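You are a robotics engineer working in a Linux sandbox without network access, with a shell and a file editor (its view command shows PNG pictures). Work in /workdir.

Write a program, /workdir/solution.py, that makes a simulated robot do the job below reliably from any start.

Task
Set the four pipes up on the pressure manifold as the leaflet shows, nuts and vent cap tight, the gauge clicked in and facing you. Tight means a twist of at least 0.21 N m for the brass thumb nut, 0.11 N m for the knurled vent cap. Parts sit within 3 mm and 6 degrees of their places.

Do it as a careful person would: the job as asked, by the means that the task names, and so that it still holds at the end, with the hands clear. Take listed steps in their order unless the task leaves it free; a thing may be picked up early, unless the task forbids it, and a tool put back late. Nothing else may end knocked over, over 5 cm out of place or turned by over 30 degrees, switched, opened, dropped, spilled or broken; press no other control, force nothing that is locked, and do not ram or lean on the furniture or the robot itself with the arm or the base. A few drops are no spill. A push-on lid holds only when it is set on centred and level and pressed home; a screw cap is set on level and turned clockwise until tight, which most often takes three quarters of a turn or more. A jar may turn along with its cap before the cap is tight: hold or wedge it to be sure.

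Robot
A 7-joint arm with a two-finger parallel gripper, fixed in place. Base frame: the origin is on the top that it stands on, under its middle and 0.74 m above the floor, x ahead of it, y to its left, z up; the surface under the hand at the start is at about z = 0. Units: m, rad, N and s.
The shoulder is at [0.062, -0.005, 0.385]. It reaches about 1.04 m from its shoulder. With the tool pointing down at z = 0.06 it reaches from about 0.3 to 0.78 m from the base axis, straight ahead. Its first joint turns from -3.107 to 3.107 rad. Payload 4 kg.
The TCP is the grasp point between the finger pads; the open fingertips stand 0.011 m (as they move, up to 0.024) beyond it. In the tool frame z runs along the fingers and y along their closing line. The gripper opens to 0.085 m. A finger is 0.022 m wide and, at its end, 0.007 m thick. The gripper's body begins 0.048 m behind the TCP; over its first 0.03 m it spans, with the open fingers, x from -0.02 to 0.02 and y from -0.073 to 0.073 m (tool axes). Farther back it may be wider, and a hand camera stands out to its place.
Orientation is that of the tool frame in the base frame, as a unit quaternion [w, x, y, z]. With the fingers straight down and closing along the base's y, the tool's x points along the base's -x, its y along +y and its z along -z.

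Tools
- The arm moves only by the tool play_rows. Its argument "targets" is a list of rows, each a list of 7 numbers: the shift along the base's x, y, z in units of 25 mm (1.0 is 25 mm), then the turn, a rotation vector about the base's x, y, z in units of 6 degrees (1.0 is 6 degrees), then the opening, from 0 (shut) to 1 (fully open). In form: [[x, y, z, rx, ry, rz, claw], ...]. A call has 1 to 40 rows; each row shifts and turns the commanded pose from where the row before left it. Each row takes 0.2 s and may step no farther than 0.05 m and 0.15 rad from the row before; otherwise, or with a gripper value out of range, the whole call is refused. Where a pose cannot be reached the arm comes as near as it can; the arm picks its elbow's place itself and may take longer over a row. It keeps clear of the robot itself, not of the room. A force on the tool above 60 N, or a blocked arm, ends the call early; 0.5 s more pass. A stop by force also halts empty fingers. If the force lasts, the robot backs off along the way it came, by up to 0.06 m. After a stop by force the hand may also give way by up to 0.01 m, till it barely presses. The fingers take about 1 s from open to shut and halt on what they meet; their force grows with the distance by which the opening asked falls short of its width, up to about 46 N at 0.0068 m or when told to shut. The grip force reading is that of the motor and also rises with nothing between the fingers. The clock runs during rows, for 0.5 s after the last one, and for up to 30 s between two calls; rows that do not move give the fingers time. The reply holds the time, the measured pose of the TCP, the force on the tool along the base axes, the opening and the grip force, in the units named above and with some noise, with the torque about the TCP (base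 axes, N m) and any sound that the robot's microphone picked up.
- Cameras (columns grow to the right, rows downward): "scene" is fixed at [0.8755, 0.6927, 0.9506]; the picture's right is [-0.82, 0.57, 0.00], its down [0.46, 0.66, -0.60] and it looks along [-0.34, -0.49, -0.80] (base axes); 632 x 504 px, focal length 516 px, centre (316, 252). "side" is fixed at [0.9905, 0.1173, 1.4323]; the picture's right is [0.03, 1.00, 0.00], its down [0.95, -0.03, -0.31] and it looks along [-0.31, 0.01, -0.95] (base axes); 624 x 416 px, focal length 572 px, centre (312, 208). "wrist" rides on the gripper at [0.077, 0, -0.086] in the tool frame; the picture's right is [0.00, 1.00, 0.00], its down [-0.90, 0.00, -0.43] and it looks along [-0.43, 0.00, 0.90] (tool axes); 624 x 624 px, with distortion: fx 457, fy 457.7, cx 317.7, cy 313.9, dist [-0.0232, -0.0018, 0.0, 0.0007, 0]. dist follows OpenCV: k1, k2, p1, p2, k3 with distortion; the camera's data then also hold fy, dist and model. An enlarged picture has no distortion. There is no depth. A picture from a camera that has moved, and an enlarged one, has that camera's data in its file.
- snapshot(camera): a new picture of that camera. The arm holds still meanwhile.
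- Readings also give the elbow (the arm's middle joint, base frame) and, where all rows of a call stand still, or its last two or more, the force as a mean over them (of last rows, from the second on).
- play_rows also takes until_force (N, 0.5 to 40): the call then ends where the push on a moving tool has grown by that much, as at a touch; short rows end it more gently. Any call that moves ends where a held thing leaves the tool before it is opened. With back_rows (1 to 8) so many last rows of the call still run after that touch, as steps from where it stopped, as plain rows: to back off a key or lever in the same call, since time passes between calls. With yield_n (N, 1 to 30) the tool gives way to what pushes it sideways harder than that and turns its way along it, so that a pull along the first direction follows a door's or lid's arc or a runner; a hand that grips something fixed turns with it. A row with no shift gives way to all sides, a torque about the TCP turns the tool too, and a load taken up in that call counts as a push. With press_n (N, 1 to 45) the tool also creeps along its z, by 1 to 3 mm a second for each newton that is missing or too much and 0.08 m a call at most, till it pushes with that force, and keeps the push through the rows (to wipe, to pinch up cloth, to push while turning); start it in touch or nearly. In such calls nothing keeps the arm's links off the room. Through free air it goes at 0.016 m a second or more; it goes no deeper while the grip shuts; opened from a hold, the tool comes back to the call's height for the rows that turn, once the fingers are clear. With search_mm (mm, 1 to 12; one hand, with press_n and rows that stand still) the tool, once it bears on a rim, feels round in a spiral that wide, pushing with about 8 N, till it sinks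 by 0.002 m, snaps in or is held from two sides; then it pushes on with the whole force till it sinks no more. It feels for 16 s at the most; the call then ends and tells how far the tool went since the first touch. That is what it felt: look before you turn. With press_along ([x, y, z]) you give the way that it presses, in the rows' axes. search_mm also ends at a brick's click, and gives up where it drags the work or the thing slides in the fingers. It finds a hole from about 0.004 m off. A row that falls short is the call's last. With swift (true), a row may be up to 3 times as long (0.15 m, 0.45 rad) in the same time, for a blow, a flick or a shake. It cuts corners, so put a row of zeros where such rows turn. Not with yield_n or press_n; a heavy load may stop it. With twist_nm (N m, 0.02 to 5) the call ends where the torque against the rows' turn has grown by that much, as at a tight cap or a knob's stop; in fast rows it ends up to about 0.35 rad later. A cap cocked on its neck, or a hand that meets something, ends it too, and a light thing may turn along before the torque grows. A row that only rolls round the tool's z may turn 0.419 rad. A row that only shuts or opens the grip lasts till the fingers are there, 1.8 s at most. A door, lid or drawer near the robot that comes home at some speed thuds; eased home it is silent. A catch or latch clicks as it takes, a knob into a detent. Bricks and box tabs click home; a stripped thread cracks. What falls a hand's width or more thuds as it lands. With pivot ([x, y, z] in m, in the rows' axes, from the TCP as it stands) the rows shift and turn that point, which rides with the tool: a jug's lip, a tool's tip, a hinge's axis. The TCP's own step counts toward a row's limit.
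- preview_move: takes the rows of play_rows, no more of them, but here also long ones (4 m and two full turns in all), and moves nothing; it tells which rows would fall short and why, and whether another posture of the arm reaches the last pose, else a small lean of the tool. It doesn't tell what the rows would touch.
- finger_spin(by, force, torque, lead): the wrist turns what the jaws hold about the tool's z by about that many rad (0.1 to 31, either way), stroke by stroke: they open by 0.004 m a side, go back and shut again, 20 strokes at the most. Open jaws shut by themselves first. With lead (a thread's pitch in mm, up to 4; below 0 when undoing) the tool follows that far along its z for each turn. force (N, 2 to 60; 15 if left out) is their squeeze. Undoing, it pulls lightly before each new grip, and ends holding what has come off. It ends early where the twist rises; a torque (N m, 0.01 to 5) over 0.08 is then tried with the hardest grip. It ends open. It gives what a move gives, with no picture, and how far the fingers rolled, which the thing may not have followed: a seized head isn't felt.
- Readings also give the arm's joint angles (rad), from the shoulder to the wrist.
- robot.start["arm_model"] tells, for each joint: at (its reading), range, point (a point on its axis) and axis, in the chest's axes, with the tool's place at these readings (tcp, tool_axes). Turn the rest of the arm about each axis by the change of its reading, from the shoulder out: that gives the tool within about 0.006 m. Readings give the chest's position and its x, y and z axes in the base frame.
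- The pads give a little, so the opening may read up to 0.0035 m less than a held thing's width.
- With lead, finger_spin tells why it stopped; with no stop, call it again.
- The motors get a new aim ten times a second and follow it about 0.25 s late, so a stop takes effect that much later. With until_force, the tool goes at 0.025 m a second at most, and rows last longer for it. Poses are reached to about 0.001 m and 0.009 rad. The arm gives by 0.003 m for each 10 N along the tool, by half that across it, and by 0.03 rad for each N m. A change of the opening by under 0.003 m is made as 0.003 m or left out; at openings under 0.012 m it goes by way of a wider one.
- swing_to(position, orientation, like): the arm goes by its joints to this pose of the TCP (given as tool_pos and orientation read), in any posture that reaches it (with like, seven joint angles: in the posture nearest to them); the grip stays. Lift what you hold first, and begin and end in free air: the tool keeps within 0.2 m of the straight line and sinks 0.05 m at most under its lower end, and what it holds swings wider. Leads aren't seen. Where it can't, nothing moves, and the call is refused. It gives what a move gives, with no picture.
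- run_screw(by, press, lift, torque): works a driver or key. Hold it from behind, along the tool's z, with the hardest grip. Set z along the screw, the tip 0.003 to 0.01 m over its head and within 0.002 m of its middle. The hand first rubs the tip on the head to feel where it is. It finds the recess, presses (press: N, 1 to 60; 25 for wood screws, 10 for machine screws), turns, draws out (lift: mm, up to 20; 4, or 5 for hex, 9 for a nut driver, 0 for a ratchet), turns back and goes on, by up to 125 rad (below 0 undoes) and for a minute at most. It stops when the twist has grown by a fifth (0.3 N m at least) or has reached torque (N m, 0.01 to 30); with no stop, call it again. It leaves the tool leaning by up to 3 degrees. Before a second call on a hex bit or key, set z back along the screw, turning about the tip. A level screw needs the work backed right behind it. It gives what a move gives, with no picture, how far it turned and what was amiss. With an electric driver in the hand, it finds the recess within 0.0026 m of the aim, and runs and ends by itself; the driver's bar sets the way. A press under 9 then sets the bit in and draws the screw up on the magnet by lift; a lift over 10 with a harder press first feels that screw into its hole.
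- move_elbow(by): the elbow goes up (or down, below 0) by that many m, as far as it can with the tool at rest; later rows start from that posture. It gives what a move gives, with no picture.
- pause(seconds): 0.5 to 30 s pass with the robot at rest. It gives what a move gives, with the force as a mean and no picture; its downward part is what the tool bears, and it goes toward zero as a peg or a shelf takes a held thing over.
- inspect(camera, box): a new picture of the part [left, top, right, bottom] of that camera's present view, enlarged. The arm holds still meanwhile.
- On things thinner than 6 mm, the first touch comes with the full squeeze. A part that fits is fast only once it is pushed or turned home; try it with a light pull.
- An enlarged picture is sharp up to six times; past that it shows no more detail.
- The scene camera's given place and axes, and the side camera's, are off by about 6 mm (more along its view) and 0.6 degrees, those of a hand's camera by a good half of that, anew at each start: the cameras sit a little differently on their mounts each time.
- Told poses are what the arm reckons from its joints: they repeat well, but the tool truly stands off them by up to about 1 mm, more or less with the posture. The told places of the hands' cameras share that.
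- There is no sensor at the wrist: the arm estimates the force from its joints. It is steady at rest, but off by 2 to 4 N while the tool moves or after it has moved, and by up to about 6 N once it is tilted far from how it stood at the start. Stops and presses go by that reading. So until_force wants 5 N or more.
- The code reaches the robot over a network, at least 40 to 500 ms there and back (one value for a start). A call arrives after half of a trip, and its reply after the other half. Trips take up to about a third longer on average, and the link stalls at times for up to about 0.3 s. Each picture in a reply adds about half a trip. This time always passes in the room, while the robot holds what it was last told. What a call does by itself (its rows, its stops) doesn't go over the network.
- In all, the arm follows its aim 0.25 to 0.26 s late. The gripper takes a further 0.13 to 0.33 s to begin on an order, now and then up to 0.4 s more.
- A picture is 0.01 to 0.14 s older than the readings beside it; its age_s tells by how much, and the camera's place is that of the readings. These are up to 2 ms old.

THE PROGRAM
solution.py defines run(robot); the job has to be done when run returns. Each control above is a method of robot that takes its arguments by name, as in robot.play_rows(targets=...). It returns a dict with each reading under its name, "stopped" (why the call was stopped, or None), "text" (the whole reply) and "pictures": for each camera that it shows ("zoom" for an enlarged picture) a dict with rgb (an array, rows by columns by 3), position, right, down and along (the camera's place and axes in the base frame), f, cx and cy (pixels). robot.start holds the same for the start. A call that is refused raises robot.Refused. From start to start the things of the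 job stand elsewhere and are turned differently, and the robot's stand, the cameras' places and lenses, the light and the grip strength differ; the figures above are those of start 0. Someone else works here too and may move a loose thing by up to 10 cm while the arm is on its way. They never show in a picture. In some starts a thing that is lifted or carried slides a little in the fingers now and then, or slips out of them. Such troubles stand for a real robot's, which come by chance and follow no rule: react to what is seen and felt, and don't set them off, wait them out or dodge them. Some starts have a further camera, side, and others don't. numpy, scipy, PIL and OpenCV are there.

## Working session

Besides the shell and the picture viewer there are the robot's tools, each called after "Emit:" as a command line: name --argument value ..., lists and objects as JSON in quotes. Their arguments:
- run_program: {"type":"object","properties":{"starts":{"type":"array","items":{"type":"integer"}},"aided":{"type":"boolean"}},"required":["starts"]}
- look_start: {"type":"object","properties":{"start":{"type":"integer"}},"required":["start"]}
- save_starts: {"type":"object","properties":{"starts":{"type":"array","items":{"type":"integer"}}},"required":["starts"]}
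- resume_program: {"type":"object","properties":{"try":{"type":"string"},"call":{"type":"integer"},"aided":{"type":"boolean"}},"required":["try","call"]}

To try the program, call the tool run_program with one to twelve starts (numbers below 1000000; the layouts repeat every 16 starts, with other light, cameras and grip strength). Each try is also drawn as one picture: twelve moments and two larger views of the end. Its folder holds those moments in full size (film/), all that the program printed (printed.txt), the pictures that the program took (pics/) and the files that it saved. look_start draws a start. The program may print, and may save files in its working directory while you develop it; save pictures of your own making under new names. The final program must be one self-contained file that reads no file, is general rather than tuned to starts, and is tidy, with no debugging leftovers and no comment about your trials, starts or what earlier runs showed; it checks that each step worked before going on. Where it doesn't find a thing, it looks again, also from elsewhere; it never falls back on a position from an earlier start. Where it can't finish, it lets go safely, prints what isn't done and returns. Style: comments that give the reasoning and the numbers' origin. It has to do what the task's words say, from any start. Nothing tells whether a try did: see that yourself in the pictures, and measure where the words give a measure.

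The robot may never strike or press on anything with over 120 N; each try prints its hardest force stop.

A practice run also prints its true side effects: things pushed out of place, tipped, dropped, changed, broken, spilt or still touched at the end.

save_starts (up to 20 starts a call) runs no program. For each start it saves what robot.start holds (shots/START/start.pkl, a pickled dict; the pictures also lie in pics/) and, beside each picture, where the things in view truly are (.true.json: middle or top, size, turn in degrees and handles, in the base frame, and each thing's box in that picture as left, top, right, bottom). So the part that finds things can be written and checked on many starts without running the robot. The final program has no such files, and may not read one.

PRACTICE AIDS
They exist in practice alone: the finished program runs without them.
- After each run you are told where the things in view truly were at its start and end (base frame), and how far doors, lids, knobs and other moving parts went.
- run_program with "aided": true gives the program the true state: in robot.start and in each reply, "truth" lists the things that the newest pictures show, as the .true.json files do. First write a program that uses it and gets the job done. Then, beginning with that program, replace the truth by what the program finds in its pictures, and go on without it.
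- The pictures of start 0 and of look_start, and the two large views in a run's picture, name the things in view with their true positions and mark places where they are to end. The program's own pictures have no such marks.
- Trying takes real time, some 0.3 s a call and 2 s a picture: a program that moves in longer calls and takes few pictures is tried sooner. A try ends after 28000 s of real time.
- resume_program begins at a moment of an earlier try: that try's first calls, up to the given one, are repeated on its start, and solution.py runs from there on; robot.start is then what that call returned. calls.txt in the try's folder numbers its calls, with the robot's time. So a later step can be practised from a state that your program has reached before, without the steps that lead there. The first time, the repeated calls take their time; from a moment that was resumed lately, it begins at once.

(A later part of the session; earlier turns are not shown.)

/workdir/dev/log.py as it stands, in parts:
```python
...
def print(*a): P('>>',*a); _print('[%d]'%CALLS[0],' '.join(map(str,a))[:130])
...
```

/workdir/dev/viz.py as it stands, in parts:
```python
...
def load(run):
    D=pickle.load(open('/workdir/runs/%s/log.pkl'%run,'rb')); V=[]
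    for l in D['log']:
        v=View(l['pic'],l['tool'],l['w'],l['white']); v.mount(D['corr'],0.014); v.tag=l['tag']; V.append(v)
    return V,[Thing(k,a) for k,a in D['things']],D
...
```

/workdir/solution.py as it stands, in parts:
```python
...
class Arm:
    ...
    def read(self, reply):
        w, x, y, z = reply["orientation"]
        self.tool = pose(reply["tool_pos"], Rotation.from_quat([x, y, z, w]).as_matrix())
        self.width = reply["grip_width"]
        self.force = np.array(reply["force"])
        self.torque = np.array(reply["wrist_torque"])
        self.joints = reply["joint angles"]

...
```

```bash
cd /workdir && sed -n 1560,2000p solution.py
```

```text
            if attempt or (best.support > 0.6 and best.share > 0.5):
                break
            guesses = fits + find(thing.kind, 1, self.evidence(wide, thing.centre()), others)
        there = shows(best.support, best.share)
        if there:
            thing.move(raised(best.at, max(sunk(best, others), 0)))
        return there

    def find_near(self, thing):
        """Looks for a thing within 0.2 m of its last place. Returns whether it is there."""
        wide, _ = self.views_of(thing, 4, 0.36, False)
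        found = find(thing.kind, 1, self.evidence(wide, thing.centre()), self.without(thing), 0.5)
        if found:
            self.shift(thing, found[0].at)
        return bool(found)

    def seek(self, kind, others):
        """Looks all over the table for one more thing of a kind."""
        for again in (False, True):
            for thing in find(kind, 1, self.evidence(self.sweep(again)), others, 0.5):
                return thing
        raise Lost(f"the {kind} is nowhere to be seen")

    def find_again(self, thing):
        """The sweeps reach past the table's edges, so they aren't made with a part in the hand."""
        if not self.find_near(thing):
            if self.held:
                raise Trouble(f"the {thing.kind} isn't where it was")
            self.shift(thing, self.seek(thing.kind, self.without(thing)).at)

    def examine(self, thing, also=()):
        """Measures a loose thing from close by, and makes sure of its neighbours."""
        for _ in range(3):
            wide, close = self.views_of(thing)
            centre = thing.centre()
            for base in self.things:
                if base.kind in BASES and bears(base, thing, 0.04):
                    self.track(base, wide)
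            there = self.measure(thing, wide, close, also)
            # One that has moved lay at the edge of the enlarged pictures.
            sharp = there and np.linalg.norm(thing.centre() - centre) < 0.015
            for other in self.without(thing):
                near = other.kind in PARTS and np.linalg.norm(other.centre() - centre) < 0.15
                if near and not (other.seated or other.missed) and likeness(other, wide, self.without(other), unseen=1) < 0.35:
                    other.missed = not self.find_near(other)
            if sharp:
                return
            if not there:
                self.find_again(thing)
            also = ()
        raise Trouble(f"the {thing.kind} can't be made out")


# ---------------------------------------------------------------------------
# Pushing with the fingertips
# ---------------------------------------------------------------------------

# A gasket lies on a ledge, 12 mm over the tray, round a boss that fills its
# bore. One pad presses 1.5 mm into its rim and lifts that side over the boss.
# These are the pad's places: ahead of the rim, and its tip's height over the
# gasket's underside (mm).
LIFT = ((-2, -6.5), (1.5, -6.5))
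# The gasket then tips forward by 37 degrees. Pushed level, the rubber would dig in like a
# strut and shove the tray, so the pad goes on in downward strokes that lever its front up.
SHOVE = ((6, 5), (10, 5), (9.5, 7.5), (14, 5), (13, 7.5), (17.5, 5), (16.5, 7), (21, 5), (20, 6.5), (24, 5), (36, 5))
# The gasket's outer radius.
RIM = 18.5 * MM
# How far a part is pushed at a time when it can't be gripped where it lies.
NUDGE = 0.03

Push = collections.namedtuple("Push", "cost tools opening landing")


def slope(gasket):
    """The sine of a gasket's tilt, and the heading in which it falls."""
    downhill = gasket.at[:2, 2] * np.sign(gasket.at[2, 2])
    return np.hypot(*downhill), heading(downhill)


def on_peg(gasket):
    """Whether it lies level on its ledge, or has tipped by 32 to 46 degrees and still hangs round the boss."""
    tilt = slope(gasket)[0]
    return gasket.centre()[2] > 0.018 and (tilt < 0.2 or 0.53 < tilt < 0.72)


def pushes(frame, path, landing, cost, terrain, opening):
    """Each way to take the tip of one pad, or of both when they are shut, along a path of x and z in a frame."""
    # The hand may lean along the pad's face, where the arm's reach calls for it.
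    for side, lean in itertools.product((-1, 1), (0, 0.12, -0.12, 0.24, -0.24)):
        rot = turn((lean, 0, 0)) @ turn(UP * side * np.pi / 2) @ DOWN
        tools = np.array([frame @ pose((x + opening / 2, 0, z) - rot[:, 2] * tip(opening), rot) for x, z in path])
        swept = np.array([tools[0], tools[2], *blend(tools[2], tools[-1], 0.011)])
        total = (cost + 3 * abs(lean) + (terrain.strain(swept) + 0.3 * posture(raised(swept, 0.13))[2]).max()
                 + terrain.cramp(raised(swept, 1.5 * MM), opening).max())
        if np.isfinite(total):
            yield Push(total, tools, opening, landing)


def flicks(gasket, others):
    """Ways to push the gasket off its peg, the best first."""
    terrain, found = Terrain(others, gasket.centre()), []
    (grips, costs), (tilt, downhill) = grips_of("gasket"), slope(gasket)
    # One that has tipped has come about 15 mm from its peg's middle.
    path, yaws, foot = ((SHOVE, downhill + np.radians([0, -15, 15]), (-0.015, 0, 0.5 * MM)) if tilt > 0.2
                        else (LIFT + SHOVE, np.radians(np.arange(0, 360, 15)), (0, 0, -1.5 * MM)))
    for yaw in yaws:
        frame = pose(gasket.centre(), turn(UP * yaw)) @ pose(foot)
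        # It lands with its front on the tray and its back on the ledge.
        landing = frame @ pose((0.031, 0, -0.006), turn((0, 0.35, 0)))
        spots = apply(frame, [(0.033 + r * np.cos(a), r * np.sin(a), 0) for r in (0, 0.011, 0.022) for a in np.linspace(-2, 2, 13)])
        if terrain.under(spots, 2 * MM).max() < 0.012:
            cost = (Access("gasket", grips, landing, terrain).costs + costs).min() + 0.5 * np.ptp(terrain.under(spots)) / TRAY_TOP
            found += pushes(frame, np.array(path) * MM - (RIM, 0), landing, cost, terrain, 0.052)
    return sorted(found, key=lambda push: push.cost)


def rightings(gasket, over_port, others):
    """Ways to level a gasket that hangs steeply on its port, the best first. The shut fingertips
    bear down on its high side and draw that outward, past the edge of the port's top."""
    frame = pose(over_port[:3, 3], turn(UP * (slope(gasket)[1] + np.pi)))
    corners = apply(inverse(frame), gasket.corners())
    x, _, z = corners[corners[:, 2].argmax()]
    path = ((x, z + 4 * MM), (x, z - MM), (RIM + 1.5 * MM, 2 * MM), (RIM + 3.5 * MM, -3 * MM))
    return sorted(pushes(frame, path, gasket.at, 0, Terrain(others, gasket.centre()), 0), key=lambda push: push.cost)


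def nudges(part, others, table):
    """Ways to push a part into the open with the fingers shut, the best first. A gasket on edge falls flat."""
    terrain, found = Terrain(others, part.centre()), []
    (grips, costs), (xy, _, under) = grips_of(part.kind), part.columns(2 * MM)
    for yaw in np.radians(np.arange(0, 360, 15)):
        frame = flat_pose(*part.centre()[:2], 0, yaw)
        ahead, corners = frame[:2, 0], apply(inverse(frame), part.corners())
        blocked = max((terrain.under(xy + ahead * way) > under + 3 * MM).mean() for way in np.linspace(0.2, 1, 5) * NUDGE)
        to = part.centre()[:2] + ahead * NUDGE
        if blocked > 0.04 or cv2.pointPolygonTest(cv2.convexHull(np.float32(table)), to.tolist(), False) < 0:
            continue
        landing = resting(part, np.eye(3) if part.kind == "gasket" else part.at[:3, :3], *to, terrain.under(to)).at
        # One push may not be enough, so it also counts how low the things round its new place are.
        crowd = np.minimum(terrain.under(to + np.mgrid[-5:6, -5:6].reshape(2, -1).T * 0.012), 0.05).mean()
        cost = min((Access(part.kind, grips, landing, terrain).costs + costs).min(), 4) + 40 * crowd + 20 * blocked
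        low, high = corners[:, 2].min(), corners[:, 2].max()
        for share in (0.2, 0.5, 0.8):
            # The backs of the shut fingers stand 13 mm from their middle.
            z = low + share * (high - low)
            x = corners[corners[:, 2] > z, 0].min() - 0.017
            found += pushes(frame, [(x + way, z) for way in (0, 0.005, 0.01, NUDGE + 0.007)], landing, cost + share, terrain, 0)
    return sorted(found, key=lambda push: push.cost)


# ---------------------------------------------------------------------------
# Handling: taking parts, and setting them down
# ---------------------------------------------------------------------------

# How far (m and rad, along the tool's axes) a part may sit from where it was gripped.
# The pads keep it square to their closing line, but meet up to 1.5 mm off the middle.
IN_HAND = np.array([2.5 * MM, 2 * MM, 2.5 * MM, 0.02, 0.15, 0.02])
# A force at which a part that is being set down has landed.
LANDED = 7


class Hands(Bench):
    def grips(self, thing):
        """Whether the fingers are shut on the thing. The pads give, so its width reads up to 3.5 mm low."""
        return -3.7 * MM < self.arm.width - width_of(thing.kind) < 2.5 * MM

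    def look_again(self, thing):
        """A last look at a thing under the hand, from a posture that shares its errors with the grip."""
        seen = fit(thing, [self.snap(thing)], self.without(thing), np.array([MM, MM, 0.3 * MM, 0.01, 0.01, 0.01]), FINE)
        if seen.support < 0.4:
            raise Trouble(f"the {thing.kind} is no longer where it was")
        thing.move(seen.at)

    def pick(self, thing, way):
        """Grips a thing that has just been examined, and lifts it clear."""
        arm, grip = self.arm, inverse(way.at) @ way.tool
        back = 0.03 * way_in(way.tool)
        thing.move(way.at)
        self.travel(shifted(way.tool, back + 0.01 * UP), way.opening)
        arm.settle(shifted(way.tool, back + 0.01 * UP), MM)
        self.look_again(thing)
        tool = thing.at @ grip
        arm.line(shifted(tool, back))
        arm.settle(shifted(tool, back))
        self.check(arm.line(tool, 0.003, until_force=BUMP))
        arm.settle(tool, 0.8 * MM)
        if thing.kind == "gasket" and slope(thing)[0] < 0.1:
            # Lying flat, it slips under fingertips that don't rest on the ground. The arm's give keeps that under 8 N.
            arm.line(raised(tool, -2.5 * MM), MM)
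        arm.grip(0)
        if not self.grips(thing):
            arm.grip(way.opening)
            raise Trouble(f"the fingers missed the {thing.kind}")
        self.things.remove(thing)
        self.held = thing
        at = inverse(arm.tool) @ thing.at
        thing.move(self.squared(thing.placed(at)))
        self.check(arm.line(shifted(tool, back), 0.006))
        self.look_in_hand()

    @staticmethod
    def squared(thing):
        """The pose in the tool's frame that the shutting pads give to a thing."""
        gauge = thing.kind == "gauge"
        axis, middle = thing.at[:3, 1 if gauge else 2], apply(thing.at, UP * 0.048 if gauge else thing.middle)
        rot = turn_onto(axis, axis * (1, 0, 1)) @ thing.at[:3, :3]
        if thing.kind == "yoke":
            rot = turn_onto(rot[:, 0], rot[:, 0] * (1, 0, 1)) @ rot
        aside = np.sign(middle[1]) * (RIM - WALL / 2) if thing.kind == "gasket" else 0
        return pose((middle[0], aside, middle[2]), rot) @ pose(-apply(inverse(thing.at), middle))

    def look_in_hand(self):
        """Measures how the held thing sits in the fingers, where it may have slid."""
        thing, tool = self.in_hand(), self.arm.tool
        if not self.grips(thing):
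            raise Trouble(f"the {thing.kind} has left the fingers")
        view, axes = self.snap(thing, 0.01), tool[:3, :3]
        seen = fit(thing, [view], (), IN_HAND, FINE, axes)
        if seen.support < 0.65:
            pivot = tool @ pose(UP * (tip(self.arm.width) - 0.008))
            guesses = [thing.placed(pivot @ pose(np.array([x, 0, z]) * MM, turn((0, lean, 0))) @ inverse(pivot) @ thing.at)
                       for x, z, lean in itertools.product((-5, 0, 5), (-4, 0, 4, 9), (-0.25, 0, 0.25))]
            guesses.sort(key=lambda guess: -likeness(guess, [view]))
            fits = [fit(guess, [view], (), IN_HAND, (4, 2.5) + FINE, axes) for guess in guesses[:5]]
            seen = max([seen] + fits, key=lambda each: each.support + 0.05 * (each is seen))
        if thing.kind == "gauge":
            seen = self.rolled([thing, seen], view)
        self.held.support = seen.support
        if seen.support > 0.4:
            self.held.move(inverse(tool) @ seen.at)

    def rolled(self, guesses, view):
        """The gauge's round case may roll between the pads. Only its stem and the marks on its dial show that."""
        facing, closing = guesses[0].at[:3, 1], self.arm.tool[:3, 1]
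        axes, loose = np.c_[facing, closing, np.cross(facing, closing)], IN_HAND + (0, 0, 0, 0.1, 0, 0)
        fits = [(fit(guess.placed(guess.at @ CASE @ flat_pose(0, 0, 0, roll) @ inverse(CASE)), [view], (), loose, FINE, axes), roll)
                for guess in guesses for roll in np.arange(-3, 4) * 0.1]
        # Where both are hidden, all rolls fit alike.
        return max(fits, key=lambda each: each[0].support + 0.06 * (each[1] == 0))[0]

    def hover(self, at, height):
        """Carries the held thing to a height over a pose and makes sure of the grip. Returns the tool pose for that pose."""
        self.travel(raised(at @ inverse(self.held.at), height))
        self.look_in_hand()
        return at @ inverse(self.held.at)

    def let_go(self, opening, rise=0.04):
        """Opens the fingers and draws them off. Returns the thing, as it was left."""
        arm, thing = self.arm, self.held
        thing.move(self.in_hand().at)
        self.things.append(thing)
        self.held = None
        arm.aim = arm.tool
        arm.grip(opening)
        back = shifted(arm.aim, 0.03 * way_in(arm.aim))
        arm.follow(blend(arm.aim, back, 0.006) + blend(back, raised(back, rise - 0.03), 0.02))
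        return thing

    def lower(self, tool, past, short=2.5 * MM):
        """Lowers the held thing till it lands, which may be `past` a tool pose or `short` of it.
        Where it lands on a rim instead, it feels round for the hole."""
        arm = self.arm
        arm.line(raised(tool, -past), 0.002, until_force=LANDED)
        if arm.tool[2, 3] > tool[2, 3] + 4 * MM and self.grips(self.held):
            arm.follow([arm.aim] * 3, press_n=10, search_mm=4, press_along=[0, 0, -1])
            arm.aim = arm.tool
            if arm.tool[2, 3] > tool[2, 3] + short:
                raise Trouble(f"the {self.held.kind} met something on its way down")
        if not self.grips(self.held):
            raise Trouble(f"the {self.held.kind} has left the fingers")

    def put_down(self, way):
        """Sets the held thing down at a station."""
        arm, entry = self.arm, STEM * (self.held.kind == "gauge" and tilt_of(way.at) < 0.1)
        tool = self.hover(way.at, entry + 0.015)
        if entry:
            tray = self.one("yoke tray")
            before = tray.at
            self.track(tray, [self.snap(), self.snap(self.held.placed(way.at), 0.02)])
            tool = tray.at @ inverse(before) @ tool
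        arm.line(raised(tool, entry + 4 * MM))
        arm.settle(raised(tool, entry + 4 * MM))
        self.lower(tool, 0.7 * MM)
        self.let_go(way.opening)

    def set_aside(self):
        """Gets rid of the held thing, in whatever grip it is. Where the fingertips stand out below it, it has to fall a little."""
        for drop in np.array([0, 4, 10]) * MM:
            stops = stations(self.held, inverse(self.held.at)[None], self.things, self.table, drop)
            best = min(stops, key=lambda stop: stop.costs[0], default=None)
            if best and np.isfinite(best.costs[0]):
                return self.put_down(best.way(0))
        # In this grip it can't stand, so it is laid down just as the upright hand holds it.
        for x, y, floor in clearings(self.held, self.things, self.table, 1):
            tool = from_polar([*to_polar(flat_pose(x, y, 0))[:2], 0.2, 0, 0, 0])
            self.travel(tool)
            self.arm.line(raised(tool, floor - 0.2), 0.005, until_force=LANDED)
            return self.let_go(min(self.arm.width + 0.014, FULL_OPEN))
        raise Trouble(f"there is nowhere to put the {self.held.kind}")

    def push(self, thing, push):
        """Takes the fingertips along a path that was planned for the thing's known place."""
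        arm, centre = self.arm, thing.centre()
        self.travel(raised(push.tools[0], 0.035), push.opening)
        arm.settle(raised(push.tools[0], 0.035), MM)
        self.look_again(thing)
        *path, end = shifted(push.tools, thing.centre() - centre)
        self.check(arm.line(path[0], 0.004, until_force=BUMP))
        arm.settle(path[0], 0.4 * MM)
        thing.move(push.landing)
        rows = [row for a, b in zip(path, path[1:]) for row in blend(a, b, MM)]
        self.check(arm.follow(rows + blend(path[-1], end, 0.003)))
        arm.line(raised(end, 0.03))

    def make_room(self, thing):
        """Moves the nearest loose part that can be gripped away from a thing. Returns whether there was one."""
        def gap(other):
            return cKDTree(other.corners()).query(thing.corners())[0].min()

        for other in sorted((other for other in self.without(thing) if other.kind in PARTS), key=gap):
            if gap(other) < 0.08 and not other.seated and other.kind != "gasket":
                self.examine(other)
                move = plan(other, None, self.without(other), self.table)
                if move:
                    self.pick(other, move[0])
                    self.put_down(move[1])
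                    return True
        return False

    def free(self, thing):
        """Helps a thing that can't be taken: by moving a loose neighbour where that will do, else by pushing it."""
        fixed = [other for other in self.without(thing) if other.seated or other.kind not in PARTS]
        if plan(thing, None, fixed, self.table) and self.make_room(thing):
            return
        ways = nudges(thing, self.without(thing), self.table)
        if ways:
            self.push(thing, ways[0])
        elif not self.make_room(thing):
            raise Trouble(f"there is no room to grip the {thing.kind}")

    def fetch(self, thing, goal):
        """Takes a thing that has just been examined in a grip that suits its goal."""
        for _ in range(5):
            move = plan(thing, goal, self.without(thing), self.table)
            if move:
                take, leave, at_goal = move
                self.pick(thing, take)
                if at_goal:
                    return
                self.put_down(leave)
            else:
                self.free(thing)
            self.examine(thing)
        raise Trouble(f"the {thing.kind} won't come into a grip that suits")

    def recover(self):
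        """After trouble: backs off upward, and takes note of a part that has left the fingers."""
        arm = self.arm
        arm.aim = arm.tool
        if self.held and not self.grips(self.held):
            thing, self.held = self.held, None
            fallen = thing.placed(arm.tool @ thing.at)
            thing.move(resting(thing, fallen.at[:3, :3], *fallen.centre()[:2], 0).at)
            self.things.append(thing)
        arm.line(raised(arm.aim, 0.04), 0.008, until_force=40)


# ---------------------------------------------------------------------------
# Threads
# ---------------------------------------------------------------------------

# For each kind its pitch, which is the way down in one turn.
THREADS = {"nut": 1.25 * MM, "cap": 1.0 * MM}
# The twists (N m) that end a stroke, round by round. The task asks for 0.21 and 0.11, and the arm's
# estimate is off by up to 0.1 in an upright turn and 0.25 in a leaning one. Weak fingers
# slip before they reach the first figure; the later ones then test what that has left.
TWISTS = (0.35, 0.35, 0.3, 0.27, 0.25, 0.25)
# The turn in one row. A stop comes a row late, so more would strain a thread that is tight.
STROKE_STEP = np.radians(4)


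def stroke(part, others, opening):
    """Tool poses that turn a part clockwise, as far as there is room. Under the yoke's end the hand has to lean."""
    terrain, found = Terrain(others, part.centre()), []
    twins = np.array([part.at @ flat_pose(0, 0, 0, -yaw) for yaw in np.arange(0, 2 * np.pi - 1e-6, STROKE_STEP)])
    for grip, cost in zip(*grips_of(part.kind)):
        lean = np.arccos(np.clip(-grip[2, 2], -1, 1))
        if lean < 0.6:
            tools = twins @ grip
            costs = terrain.strain(tools) + posture(raised(tools, 0.13))[2] + terrain.cramp(raised(tools, -MM), opening)
            for rows in (61, 51, 41, 33, 27, 21, 17, 13, 9):
                worst = ndimage.maximum_filter1d(costs, rows, mode="wrap", origin=-(rows // 2))
                found.append((worst.min() + cost + lean + 25 / rows, np.roll(tools, -worst.argmin(), axis=0)[:rows]))
    cost, tools = min(found, key=lambda each: each[0])
    if not np.isfinite(cost):
        raise Trouble(f"there is no room to turn the {part.kind}")
    return tools


# ---------------------------------------------------------------------------
# The job
# ---------------------------------------------------------------------------

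# For each kind, in mm: the height of its place over the table; how far over that it
# comes to rest, to be pressed or screwed down; and how far over that it begins to enter.
Seat = collections.namedtuple("Seat", "height rest entry")
SEATS = {"gasket": Seat(20, 23, 0), "stopper": Seat(102, 0, 12), "yoke": Seat(128, 0, 26), "nut": Seat(138, 8.5, 7.5),
         "cap": Seat(29.5, 3, 8.5), "gauge": Seat(24, 1.5, 12.5), **{pipe: Seat(24, 0, 16) for pipe in PIPES}}
# For a press from above: the height of the part's top, how far past that the fingertips
# aim (the arm gives 0.3 mm for each newton), their opening, and the force that ends it.
PRESSES = {"gasket": (3.5 * MM, MM, 0.029, BUMP), "stopper": (26 * MM, 12 * MM, 0.014, 35),
           "gauge": (71 * MM, 8 * MM, 0.014, LANDED)}
YAWS = np.radians(np.arange(0, 360, 10))


class Step:
    """A step of the leaflet: a kind of part, its place on the manifold, and the part once it is chosen."""

    def __init__(self, name, kind, at):
        self.name, self.kind, self.place = name, kind, at @ spot(0, 0, SEATS[kind].height)
        self.part = None
        self.fastened = kind not in ("nut", "cap", "gauge")
        self.setbacks = 0

    def done(self):
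        return self.part is not None and self.part.seated


def leaflet_steps(order):
    steps = [Step(f"{kind} on port {k + 1}", kind, PORTS[k])
             for row in (["gasket"] * 4, order, ["stopper"] * 4) for k, kind in enumerate(row)]
    return steps + [Step("yoke", "yoke", spot(0, 24)), Step("left nut", "nut", STUDS[0]),
                    Step("right nut, and both nuts tight", "nut", STUDS[1]),
                    Step("vent cap", "cap", VENT), Step("gauge", "gauge", SOCKET)]


class Job(Hands):
    def __init__(self, robot):
        super().__init__(robot)
        self.steps = []
```

```bash
cd /workdir && sed -n 2000,2400p solution.py
```

```text
    def goal(self, place):
        return self.one("manifold").at @ place

    def nearest(self, part, place):
        """Of the poses in which a part fills its place, the one most like its own."""
        return min(self.goal(place) @ symmetries(part.kind), key=lambda at: np.square(at - part.at)[:3, :3].sum())

    def offset(self, part, place):
        """How a part stands to its place: off to the side, over it, and turned."""
        twin = self.nearest(part, place)
        way, spin = part.centre() - apply(twin, part.middle), turn_of(twin[:3, :3].T @ part.at[:3, :3])
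        return np.hypot(*way[:2]), way[2], np.linalg.norm(spin if part.kind in OBLONG else spin[:2])

    def sits(self, part, place):
        """Within the task's 3 mm and 6 degrees, less what the pictures may be off by."""
        aside, over, turned = self.offset(part, place)
        return np.hypot(aside, over) < 2.5 * MM and turned < np.radians(4.5)

    def is_on(self, part, place):
        """Whether a gasket, a stopper or the gauge needs only a press, or a nut or the cap only turns."""
        aside, over, turned = self.offset(part, place)
        most = {"gasket": 0.95, "stopper": 0.15, "nut": 0.15, "cap": 0.15, "gauge": 0.07}.get(part.kind, 0)
        highest = 11 if part.kind == "stopper" else SEATS[part.kind].rest + 3
        return aside < (4.5 + 3 * turned ** 2) * MM and -6 * MM < over < highest * MM and turned < most

    # -- Putting in -----------------------------------------------------------

    def way_to(self, place, like=None):
        """The Way in which to let go of the held part at its place; if it can be, with the hand turned as in `like`."""
        kind, goal = self.held.kind, self.goal(place)
        terrain = Terrain(self.things, goal[:3, 3])
        # The fingertip in a gasket's bore has to stay over the port, however deep it dips.
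        for more in range(-2, 5) if kind == "gasket" else (0,):
            access = Access(kind, inverse(self.held.at)[None], raised(goal, (SEATS[kind].rest + more) * MM), terrain, like=like)
            if np.isfinite(access.costs[0]):
                return access.way(0)
        self.set_aside()
        raise Trouble(f"the {kind} needs a new grip")

    def align(self, place):
        """Brings the held part just over its place. Returns the Way in which to let go of it."""
        arm, manifold, entry = self.arm, self.one("manifold"), SEATS[self.held.kind].entry * MM
        way = self.way_to(place)
        for _ in range(4):
            self.hover(way.at, entry + 0.013)
            if self.track(manifold, [self.snap()]) < 0.3:
                self.find_again(manifold)
            way = self.way_to(place, way)
            if np.linalg.norm(raised(way.tool, entry + 0.013) - arm.aim) < 0.1:
                arm.line(raised(way.tool, entry + 4 * MM))
                arm.settle(raised(way.tool, entry + 4 * MM), 0.4 * MM)
                return way
        raise Trouble(f"the {self.held.kind} won't line up with its place")

    def put_in(self, step):
        """Lowers the held part into its place as far as it goes, and lets go."""
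        way = self.align(step.place)
        self.arm.heard = ""
        if step.kind == "gasket":
            # A fingertip fills part of its bore, so it is let fall from just over the port.
            self.check(self.arm.line(way.tool))
        else:
            # A stopper that has entered its pipe may stick. Drawn out again, it would take the pipe along.
            self.lower(way.tool, 3 * MM, 9.5 * MM if step.kind == "stopper" else 2.5 * MM)
        if step.kind in ("stopper", "gauge"):
            self.arm.line(raised(way.tool, -0.008), 0.002, until_force=18)
        step.fastened = "snap" in self.arm.heard if step.kind == "gauge" else step.kind not in THREADS
        self.let_go(way.opening)

    def sight(self, part, place):
        """A part under the hand, as a picture shows it on the axis of its place. None if it isn't there."""
        twin = self.nearest(part, place)
        view, others = self.snap(part.placed(twin)), self.without(part)
        loose = np.array([MM, MM, 2 * MM, 0.03, 0.03, 0.05])
        heights = np.arange(0, SEATS[part.kind].rest + 2, 3) * MM if part.kind in THREADS else [0]
        seen = max((fit(part.placed(raised(twin, z)), [view], others, loose, (3,) + FINE) for z in heights), key=lambda seen: seen.support)
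        return seen if shows(seen.support, likeness(seen, [view], others)) else None

    def confirm(self, part, place):
        seen = self.sight(part, place)
        if not seen or not self.sits(seen, place):
            raise Trouble(f"the {part.kind} doesn't seem to sit in its place")

    def come_over(self, part, place, tools, opening):
        """Goes over the first of some tool poses for a part in its place.
        Returns them, corrected by where the manifold shows from there."""
        manifold = self.one("manifold")
        before = manifold.at
        self.travel(raised(tools[0], 0.04), opening)
        self.arm.settle(raised(tools[0], 0.04), MM)
        self.track(manifold, [self.snap()])
        part.move(self.goal(place))
        return manifold.at @ inverse(before) @ tools

    def press(self, part, place, costs=0):
        """Presses a part down with both fingertips. `costs` are for the headings
        in YAWS of their closing line. Returns the heading that it took."""
        arm, goal = self.arm, self.goal(place)
        top, past, opening, force = PRESSES[part.kind]
        terrain = Terrain(self.without(part), goal[:3, 3])
        tools = np.array([pose(goal[:3, 3] + UP * (top + tip(opening)), turn(UP * (yaw + np.pi / 2)) @ DOWN) for yaw in YAWS])
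        # A port leaves the fingers just 2 mm, so the rest of the room is judged with wider ones.
        best = np.argmin(costs + terrain.strain(tools) + terrain.cramp(tools, opening + 0.016))
        tool = self.come_over(part, place, tools[[best]], opening)[0]
        arm.line(raised(tool, 0.021))
        arm.settle(raised(tool, 0.021))
        touched = arm.line(raised(tool, -past), 0.002, until_force=force)
        if touched and part.kind == "gauge":
            self.bear_down()
        # A gasket that clings to the fingertips for a moment ends the move early.
        if arm.line(raised(tool, 0.05), 0.008):
            arm.line(raised(tool, 0.05), 0.008)
        return YAWS[best]

    def bear_down(self):
        """Pushes harder and harder, till a snap is heard. A push fit takes up to 45 N. Since the
        force may read high, the last push goes on to the arm's own stop at 60 N."""
        arm = self.arm
        for force in (25, 35, 45):
            if "snap" not in arm.heard:
                arm.follow([arm.aim] * 15, press_n=force, press_along=[0, 0, -1])
                arm.aim = arm.tool
        if "snap" not in arm.heard:
            arm.line(raised(arm.aim, -0.04), MM)

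    def click(self, step):
        """The gauge slides in the fingers from 30 N on, so it is pressed home from above, with the fingertips astride its case."""
        self.arm.heard = ""
        self.press(step.part, step.place, 20 * np.sin(YAWS - heading(self.goal(step.place)[:3, 0])) ** 2)
        step.fastened = "snap" in self.arm.heard
        if not step.fastened:
            raise Trouble("the gauge doesn't click in")

    # -- Gaskets ----------------------------------------------------------------

    def flick(self, gasket):
        """Pushes a gasket off its peg."""
        for attempt in range(5):
            ways = flicks(gasket, self.without(gasket))
            if ways:
                self.push(gasket, ways[min(attempt, len(ways) - 1)])
            elif slope(gasket)[0] > 0.2:
                return
            elif not self.make_room(gasket):
                break
            self.examine(gasket)
            if not on_peg(gasket):
                return
        raise Trouble("the gasket stays on its peg")

    def hanging(self, gasket, place):
        """Measures a gasket that is round its port, from the hand over it."""
        goal, others = self.goal(place), self.without(gasket)
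        view = self.snap(gasket.placed(raised(goal, 0.01)))
        # The steeper it hangs, the farther down the slope its middle lies.
        guesses = [gasket.placed(goal @ flat_pose(0, 0, z * MM, yaw) @ pose((0, -7 * MM * tilt ** 2, 0), turn((tilt, 0, 0))))
                   for z, tilt in ((0, 0), (6, 0), (13, 0.25), (15, 0.55), (15, 0.8), (21, 0)) for yaw in YAWS[::4 if tilt else len(YAWS)]]
        guesses.sort(key=lambda guess: -likeness(guess, [view], others))
        loose = np.array([MM, MM, 5 * MM, 0.3, 0.3, 0.3])
        seen = max((fit(guess, [view], others, loose, (3,) + FINE) for guess in guesses[:4]), key=lambda seen: seen.support)
        gasket.move(seen.at)
        if seen.support < 0.55 or not self.is_on(gasket, place):
            raise Trouble("the gasket isn't round its port")

    def seat_gasket(self, gasket, place):
        """A gasket that falls onto its port mostly hangs there aslant. The fingertips, astride the
        port, take it down, best if one meets its high side first. Where it jams, they try crosswise.
        Past 27 degrees its high side lies over the port, and a press would tip it off."""
        tried = np.zeros(len(YAWS))
        for _ in range(6):
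            self.hanging(gasket, place)
            if self.sits(gasket, place):
                return
            steep = self.offset(gasket, place)[2] > np.radians(27)
            ways = steep and rightings(gasket, raised(self.goal(place), 0.021), self.without(gasket))
            if ways:
                self.push(gasket, ways[0])
            else:
                yaw = self.press(gasket, place, tried + np.sin(YAWS - heading(gasket.at[:3, 2])) ** 2)
                tried += 1.5 * np.cos(YAWS - yaw) ** 2
        raise Trouble("the gasket won't go down")

    # -- Threads ----------------------------------------------------------------

    def screw(self, step, home):
        """Turns a nut or the cap till it is tight, or if not `home`, down to a millimetre over its seat."""
        arm, part, place = self.arm, step.part, step.place
        opening, tight = width_of(part.kind) + 9 * MM, 0
        tools = stroke(part.placed(self.goal(place)), self.without(part), opening)
        for twist in TWISTS:
            tools = self.come_over(part, place, tools, opening)
            seen = self.sight(part, place)
            if not seen:
                self.look_at(part, place)
                if not self.is_on(part, place):
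                    raise Trouble(f"the {part.kind} isn't on its thread")
                seen = part.placed(part.at)
                tools = stroke(part.placed(self.goal(place)), self.without(part), opening)
                tools = self.come_over(part, place, tools, opening)
            part.move(seen.at)
            over = self.offset(part, place)[1]
            # One that feels tight but looks high has to feel so a second time.
            if tight > (over > MM) if home else over < 1.6 * MM:
                return
            if over < -2.2 * MM:
                raise Trouble(f"the {part.kind} goes down past its seat")
            arm.line(raised(tools[0], 0.022))
            self.check(arm.line(tools[0], 0.004, until_force=BUMP))
            rows_a_metre = 2 * np.pi / STROKE_STEP / THREADS[part.kind]
            if home:
                tight += self.tighten(part, tools[:41], opening, twist, (over + 1.5 * MM) * rows_a_metre)
            else:
                rows = int((over - MM) * rows_a_metre)
                while rows > 1 and self.wring(part, tools[:rows + 1], opening, TWISTS[0], 2) is None:
                    rows -= len(tools) - 1
            arm.line(raised(arm.aim, 0.04), 0.008)
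        raise Trouble(f"the {part.kind} turns without going down")

    def tighten(self, part, tools, opening, twist, rows):
        """Strokes of about so many rows in all. Returns whether the part is tight: it then
        stops the hand three times running, within the 0.45 rad that the pads may give."""
        stalls, strokes = 0, max(rows, 0) / len(tools) + 2
        while stalls < 3 and (stalls or strokes > 0):
            turned = self.wring(part, tools, opening, twist, 1)
            stalls = stalls + 1 if turned is not None and turned < 0.45 else 0
            strokes -= 1
        return stalls == 3

    def wring(self, part, tools, opening, twist, pace):
        """One stroke, by `pace` of the tool poses in a row: back to the first one, grip, turn and let go.
        Returns the angle after which the twist stopped it, or None if it didn't."""
        arm, pitch = self.arm, THREADS[part.kind]

        def turned_from(tool, to):
            return (heading(tool[:3, 1]) - heading(to[:3, 1]) + 0.5) % (2 * np.pi) - 0.5

        swing, axis = turned_from(tools[0], arm.aim), pose(part.at[:3, 3])
        back = [axis @ flat_pose(0, 0, 0, yaw) @ inverse(axis) @ tools[0] for yaw in np.linspace(-swing, 0, int(abs(swing) / 0.135) + 2)]
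        self.check(arm.follow(back + back[-1:]))
        arm.settle(tools[0], 0.8 * MM)
        arm.grip(0)
        if not self.grips(part):
            arm.grip(opening)
            raise Trouble(f"the {part.kind} isn't between the fingers")
        start = arm.tool
        rows = [raised(tool, -k * STROKE_STEP / (2 * np.pi) * pitch) for k, tool in enumerate(tools)]
        stopped = arm.follow(rows[pace::pace], twist_nm=twist)
        turned = turned_from(start, arm.tool)
        arm.grip(opening)
        if stopped and "torque" not in stopped:
            self.check(stopped)
        return turned if stopped else None

    def fasten(self, step):
        """A nut that is tightened alone tips the yoke, so both are run down first."""
        alike = [other for other in self.steps if other.kind == step.kind]
        if step.kind == "nut":
            self.screw(step, home=False)
        if all(other is step or other.done() for other in alike):
            for other in alike:
                self.screw(other, home=True)
        step.fastened = True

    # -- One step, and all of them ------------------------------------------------

    def choose(self, kind):
        """The loose part of a kind that has most room round it."""
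        parts = [part for part in self.all(kind) if all(part is not step.part for step in self.steps)]
        if not parts:
            parts = [self.seek(kind, self.things)]
            self.things += parts
        tall = np.vstack([thing.corners() for thing in self.things if thing.kind in PARTS or thing.kind == "leaflet"])
        return min(parts, key=lambda part: (np.hypot(*(tall - part.centre())[:, :2].T) < 0.06).sum())

    def look_at(self, part, place):
        """Examines a part. One that was last known over its place may be anywhere on its way in."""
        goal, seat, also = self.goal(place), SEATS[part.kind], []
        if self.offset(part, place)[0] < 0.02:
            also = [part.at] + [raised(goal, z * MM) for z in np.arange(0, seat.rest + seat.entry + 1, 4)]
            part.move(raised(goal, seat.rest * MM / 2))
        self.examine(part, also)

    def assemble(self, step):
        """Does one step, going on from wherever an earlier try has left its part. Returns whether it had to touch that."""
        kind, place = step.kind, step.place
        # A part that fails again in the same grip may not sit in the fingers as it seems to.
        if self.held and (self.held is not step.part or step.setbacks % 2 == 0):
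            self.set_aside()
        part = step.part = step.part or self.choose(kind)
        if not self.held:
            self.look_at(part, place)
            if step.fastened and self.sits(part, place):
                return False
            if not self.is_on(part, place):
                if kind == "gasket" and on_peg(part) and not bears(self.one("manifold"), part):
                    self.flick(part)
                self.fetch(part, raised(self.goal(place), SEATS[kind].rest * MM))
        if self.held:
            self.put_in(step)
        elif kind == "stopper":
            self.press(part, place)
        if kind == "gasket":
            self.seat_gasket(part, place)
        elif kind in THREADS:
            self.fasten(step)
        elif not step.fastened:
            self.click(step)
        if kind != "gasket":
            self.confirm(part, place)
        return True

    def review(self):
        """Looks the manifold over. A part that has left its place has to be put in anew."""
        manifold = self.one("manifold")
        wide, _ = self.views_of(manifold, 2, 0.33, False)
        if self.track(manifold, wide, (30, 20, 12, 8, 4, 2.5)) < 0.25:
            return self.find_again(manifold)
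        for step in reversed(self.steps):
            # A gasket can't leave its port, nor another part before what lies over it.
            if step.done() and step.kind != "gasket":
                part, others = step.part, self.without(step.part)
                covered = np.isfinite(first_met([other for other in others if other.seated], part.centre(), UP[None])[0][0])
                part.seated = covered or likeness(part, wide, others, unseen=1) > 0.15

    def work(self):
        """Does the steps in their order, and looks the work over after each setback and at the end."""
        unsure = False
        while unsure or self.undone():
            step = (self.undone() or self.steps[-1:])[0]
            try:
                if unsure and not self.held:
                    self.review()
                    unsure = False
                else:
                    touched = self.assemble(step)
                    step.part.move(self.nearest(step.part, step.place))
                    step.part.seated = True
                    unsure = unsure or (touched and not self.undone())
            except Trouble as trouble:
                step.setbacks += 5 if isinstance(trouble, Lost) else 1
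                if step.setbacks > 9:
                    raise
                print(f"{step.name}: {trouble}; trying again.")
                self.recover()
                unsure = any(other.done() for other in self.steps)

    def undone(self):
        return [step for step in self.steps if not step.done()]

    def prepare(self):
        """Finds the things and reads the leaflet."""
        for last in (False, False, True):
            try:
                self.survey()
                self.steps = leaflet_steps(self.read_leaflet())
                return
            except Trouble as trouble:
                if last:
                    raise
                print(f"Looking round: {trouble}; trying again.")
                self.recover()

    def withdraw(self):
        """Puts down whatever the hand holds, and takes it well clear."""
        for _ in range(3):
            try:
                if self.held:
                    self.set_aside()
            except Trouble:
                self.recover()
        # Where no clearing can be reached, the part is left on whatever is under it.
        if self.held and self.arm.line(raised(self.arm.aim, -self.arm.aim[2, 3]), 0.005, until_force=LANDED):
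            self.let_go(min(self.arm.width + 0.014, FULL_OPEN))
        self.arm.line(raised(self.arm.aim, max(SURVEY_HEIGHT - self.arm.aim[2, 3], 0)))


def run(robot):
    job = Job(robot)
    try:
        job.prepare()
        job.work()
        print("The manifold is set up.")
    except Trouble as trouble:
        undone = [step.name for step in job.undone()] if job.steps else ["every step"]
        print(f"Giving up: {trouble}. Not done: {'; '.join(undone + ['the last look'])}.")
    job.withdraw()
```

```bash
cd /workdir && cat > dev/unused.py <<'E'
import ast,collections,re,sys
src=open('solution.py').read(); t=ast.parse(src)
loads=collections.Counter(); defs=[]
for n in ast.walk(t):
    if isinstance(n,ast.Name):
        if isinstance(n.ctx,ast.Load): loads[n.id]+=1
    elif isinstance(n,ast.Attribute):
        if isinstance(n.ctx,ast.Load): loads[n.attr]+=1
        else: defs.append((n.attr,n.lineno))
    elif isinstance(n,(ast.FunctionDef,ast.ClassDef)): defs.append((n.name,n.lineno))
    elif isinstance(n,(ast.Import,ast.ImportFrom)):
        defs+= [((a.asname or a.name),n.lineno) for a in n.names]
for n in t.body:
    if isinstance(n,ast.Assign):
        for x in n.targets:
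            defs+=[(y.id,n.lineno) for y in ast.walk(x) if isinstance(y,ast.Name)]
print('unused:',sorted({d for d in defs if not loads[d[0]] and not d[0].startswith('__')}))
for f in ast.walk(t):
    if isinstance(f,ast.FunctionDef):
        ld={n.id for n in ast.walk(f) if isinstance(n,ast.Name) and isinstance(n.ctx,ast.Load)}
        st={n.id for n in ast.walk(f) if isinstance(n,ast.Name) and isinstance(n.ctx,ast.Store)}|{a.arg for a in f.args.args}
        u=st-ld-{'_','self'}
        if u: print(f.name,f.lineno,u)
print('longest line',max(map(len,src.splitlines())))
print([ (i+1,l.strip()) for i,l in enumerate(src.splitlines()) if re.search(r'open\(|pickle|truth|print\(',l)])
E
python dev/unused.py; grep -n "self.reply\|\.torque\|LEVEL" solution.py; ls
```

```text
unused: [('LEVEL', 739), ('run', 2377), ('torque', 322), ('wrap', 82)]
edges 179 {'eye'}
longest line 139
[(2343, 'print(f"{step.name}: {trouble}; trying again.")'), (2360, 'print(f"Looking round: {trouble}; trying again.")'), (2382, 'print("The manifold is set up.")'), (2385, 'print(f"Giving up: {trouble}. Not done: {\'; \'.join(undone + [\'the last look\'])}.")')]
322:        self.torque = np.array(reply["wrist_torque"])
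346:            self.reply = self.call("play_rows", targets=self.rows(poses[k:k + 40], some), **options)
348:            if self.reply["stopped"]:
350:                return self.reply["stopped"]
739:LEVEL = np.array([0.02, 0.02, 0.01, 1e-4, 1e-4, 0.5])
__pycache__
build.py
cal0.py
dbg
dev
kin0.py
lib.py
meas.py
meas1.py
meas2.py
mont.py
pics
runs
shots
show.py
solution.py
src
start0
xlib.py
```

```bash
cd /workdir; ls shots | head -40; ls dbg | head -100
```

```text
0
1
10
11
12
13
14
15
2
3
4
5
6
7
8
9
a.png
b.png
ih_13.5.txt
ih_13.6.txt
ih_a.txt
ih_b.txt
re_a.txt
re_b.txt
roll.pkl
rs_a.txt
rs_b.txt
scenes0.png
scenes1.png
scenes2.png
scenes3.png
src_036
src_038
src_041
src_044
src_047
src_053
src_before_run
```

```bash
cd /workdir && ls shots/0 shots/0/pics; python - <<'E'
import json,glob,numpy as np
for s in range(16):
    seen={}
    for f in glob.glob(f'shots/{s}/pics/*.true.json'):
        d=json.load(open(f))
        L=d if isinstance(d,list) else d.get('things',d)
        if s==0 and 'scene' in f: print(json.dumps(d)[:1500])
        for t in (L if isinstance(L,list) else []):
            seen[t['name']]=t
    print(s,[(n,{k:v for k,v in t.items() if k in('middle','top','turn','turn_deg')}) for n,t in seen.items() if 'manif' in n or 'leaf' in n or 'sheet' in n])
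E
```

```text
shots/0:
pics
start.pkl

shots/0/pics:
000_scene.json
000_scene.png
000_scene.true.json
000_side.json
000_side.png
000_side.true.json
000_wrist.json
000_wrist.png
000_wrist.true.json
{"time_s": 0.0, "things": [{"name": "pressure manifold", "centre": [0.507, 0.24, 0.077], "size": [0.27, 0.11, 0.154], "yaw": 90.0, "tilt": 0, "foot_top_z": [0.0, 0.154], "box": [278, 206, 395, 353]}, {"name": "flat gasket", "centre": [0.605, 0.015, 0.022], "size": [0.037, 0.037, 0.004], "yaw": 90.0, "tilt": 0, "foot_top_z": [0.02, 0.024], "box": [232, 234, 249, 247]}, {"name": "blue test pipe", "centre": [0.41, -0.096, 0.053], "size": [0.032, 0.032, 0.09], "yaw": 16.0, "tilt": 0, "foot_top_z": [0.008, 0.098], "box": [277, 148, 292, 184]}, {"name": "brass stopper", "centre": [0.648, -0.236, 0.02], "size": [0.036, 0.036, 0.039], "yaw": 160.0, "tilt": 0, "foot_top_z": [0.0, 0.039], "box": [166, 177, 182, 192]}, {"name": "flat gasket", "centre": [0.535, 0.015, 0.022], "size": [0.037, 0.037, 0.004], "yaw": 90.0, "tilt": 0, "foot_top_z": [0.02, 0.024], "box": [259, 220, 275, 233]}, {"name": "green test pipe", "centre": [0.429, -0.226, 0.045], "size": [0.032, 0.032, 0.09], "yaw": 55.0, "tilt": 0, "foot_top_z": [0.0, 0.09], "box": [243, 125, 259, 160]}, {"name": "brass stopper", "centre": [0.535, -0.06, 0.028], "size": [0.036, 0.036, 0.039], "yaw": 90.0, "tilt": 0, "foot_top_z": [0.008, 0.047], "box": [242, 198, 258, 214]}, {"name": "flat gasket", "centre": [0.465, 0.015, 0.022], "size": [0.037, 0.037, 0.004], "yaw": 90.0, "tilt": 0, "foot_top_z": [0.02, 0.024], "box": [284, 207, 300, 220]}, {"name": "black test pipe", "centre": [0.514, -0.256, 0.045], "size": [0.032, 0.032, 0.09], "
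0 [('pressure manifold', {})]
1 [('pressure manifold', {})]
2 [('pressure manifold', {})]
3 [('pressure manifold', {})]
4 [('pressure manifold', {})]
5 [('pressure manifold', {})]
6 [('pressure manifold', {})]
7 [('pressure manifold', {})]
8 [('pressure manifold', {})]
9 [('pressure manifold', {})]
10 [('pressure manifold', {})]
11 [('pressure manifold', {})]
12 [('pressure manifold', {})]
13 [('pressure manifold', {})]
14 [('pressure manifold', {})]
15 [('pressure manifold', {})]
```

```bash
cd /workdir && ls runs/053_start81 runs/053_start81/pics | head -30; ls runs | tail -20; ls pics | head
```

```text
runs/053_start81:
calls.txt
dev.txt
film
film.png
log.pkl
pics
printed.txt
solution.py

runs/053_start81/pics:
000_scene.json
000_scene.png
000_side.json
000_side.png
000_wrist.json
000_wrist.png
006_zoom.json
006_zoom.png
009_zoom.json
009_zoom.png
012_zoom.json
012_zoom.png
016_zoom.json
016_zoom.png
019_zoom.json
019_zoom.png
024_zoom.json
024_zoom.png
028_zoom.json
047_start77
047_start78
047_start80
048_start71
049_start71
050_start71
051_start71
052_start71
053_start81
053_start82
053_start83
053_start84
053_start85
053_start86
053_start87
053_start88
053_start89
053_start90
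053_start92
053_start95
```

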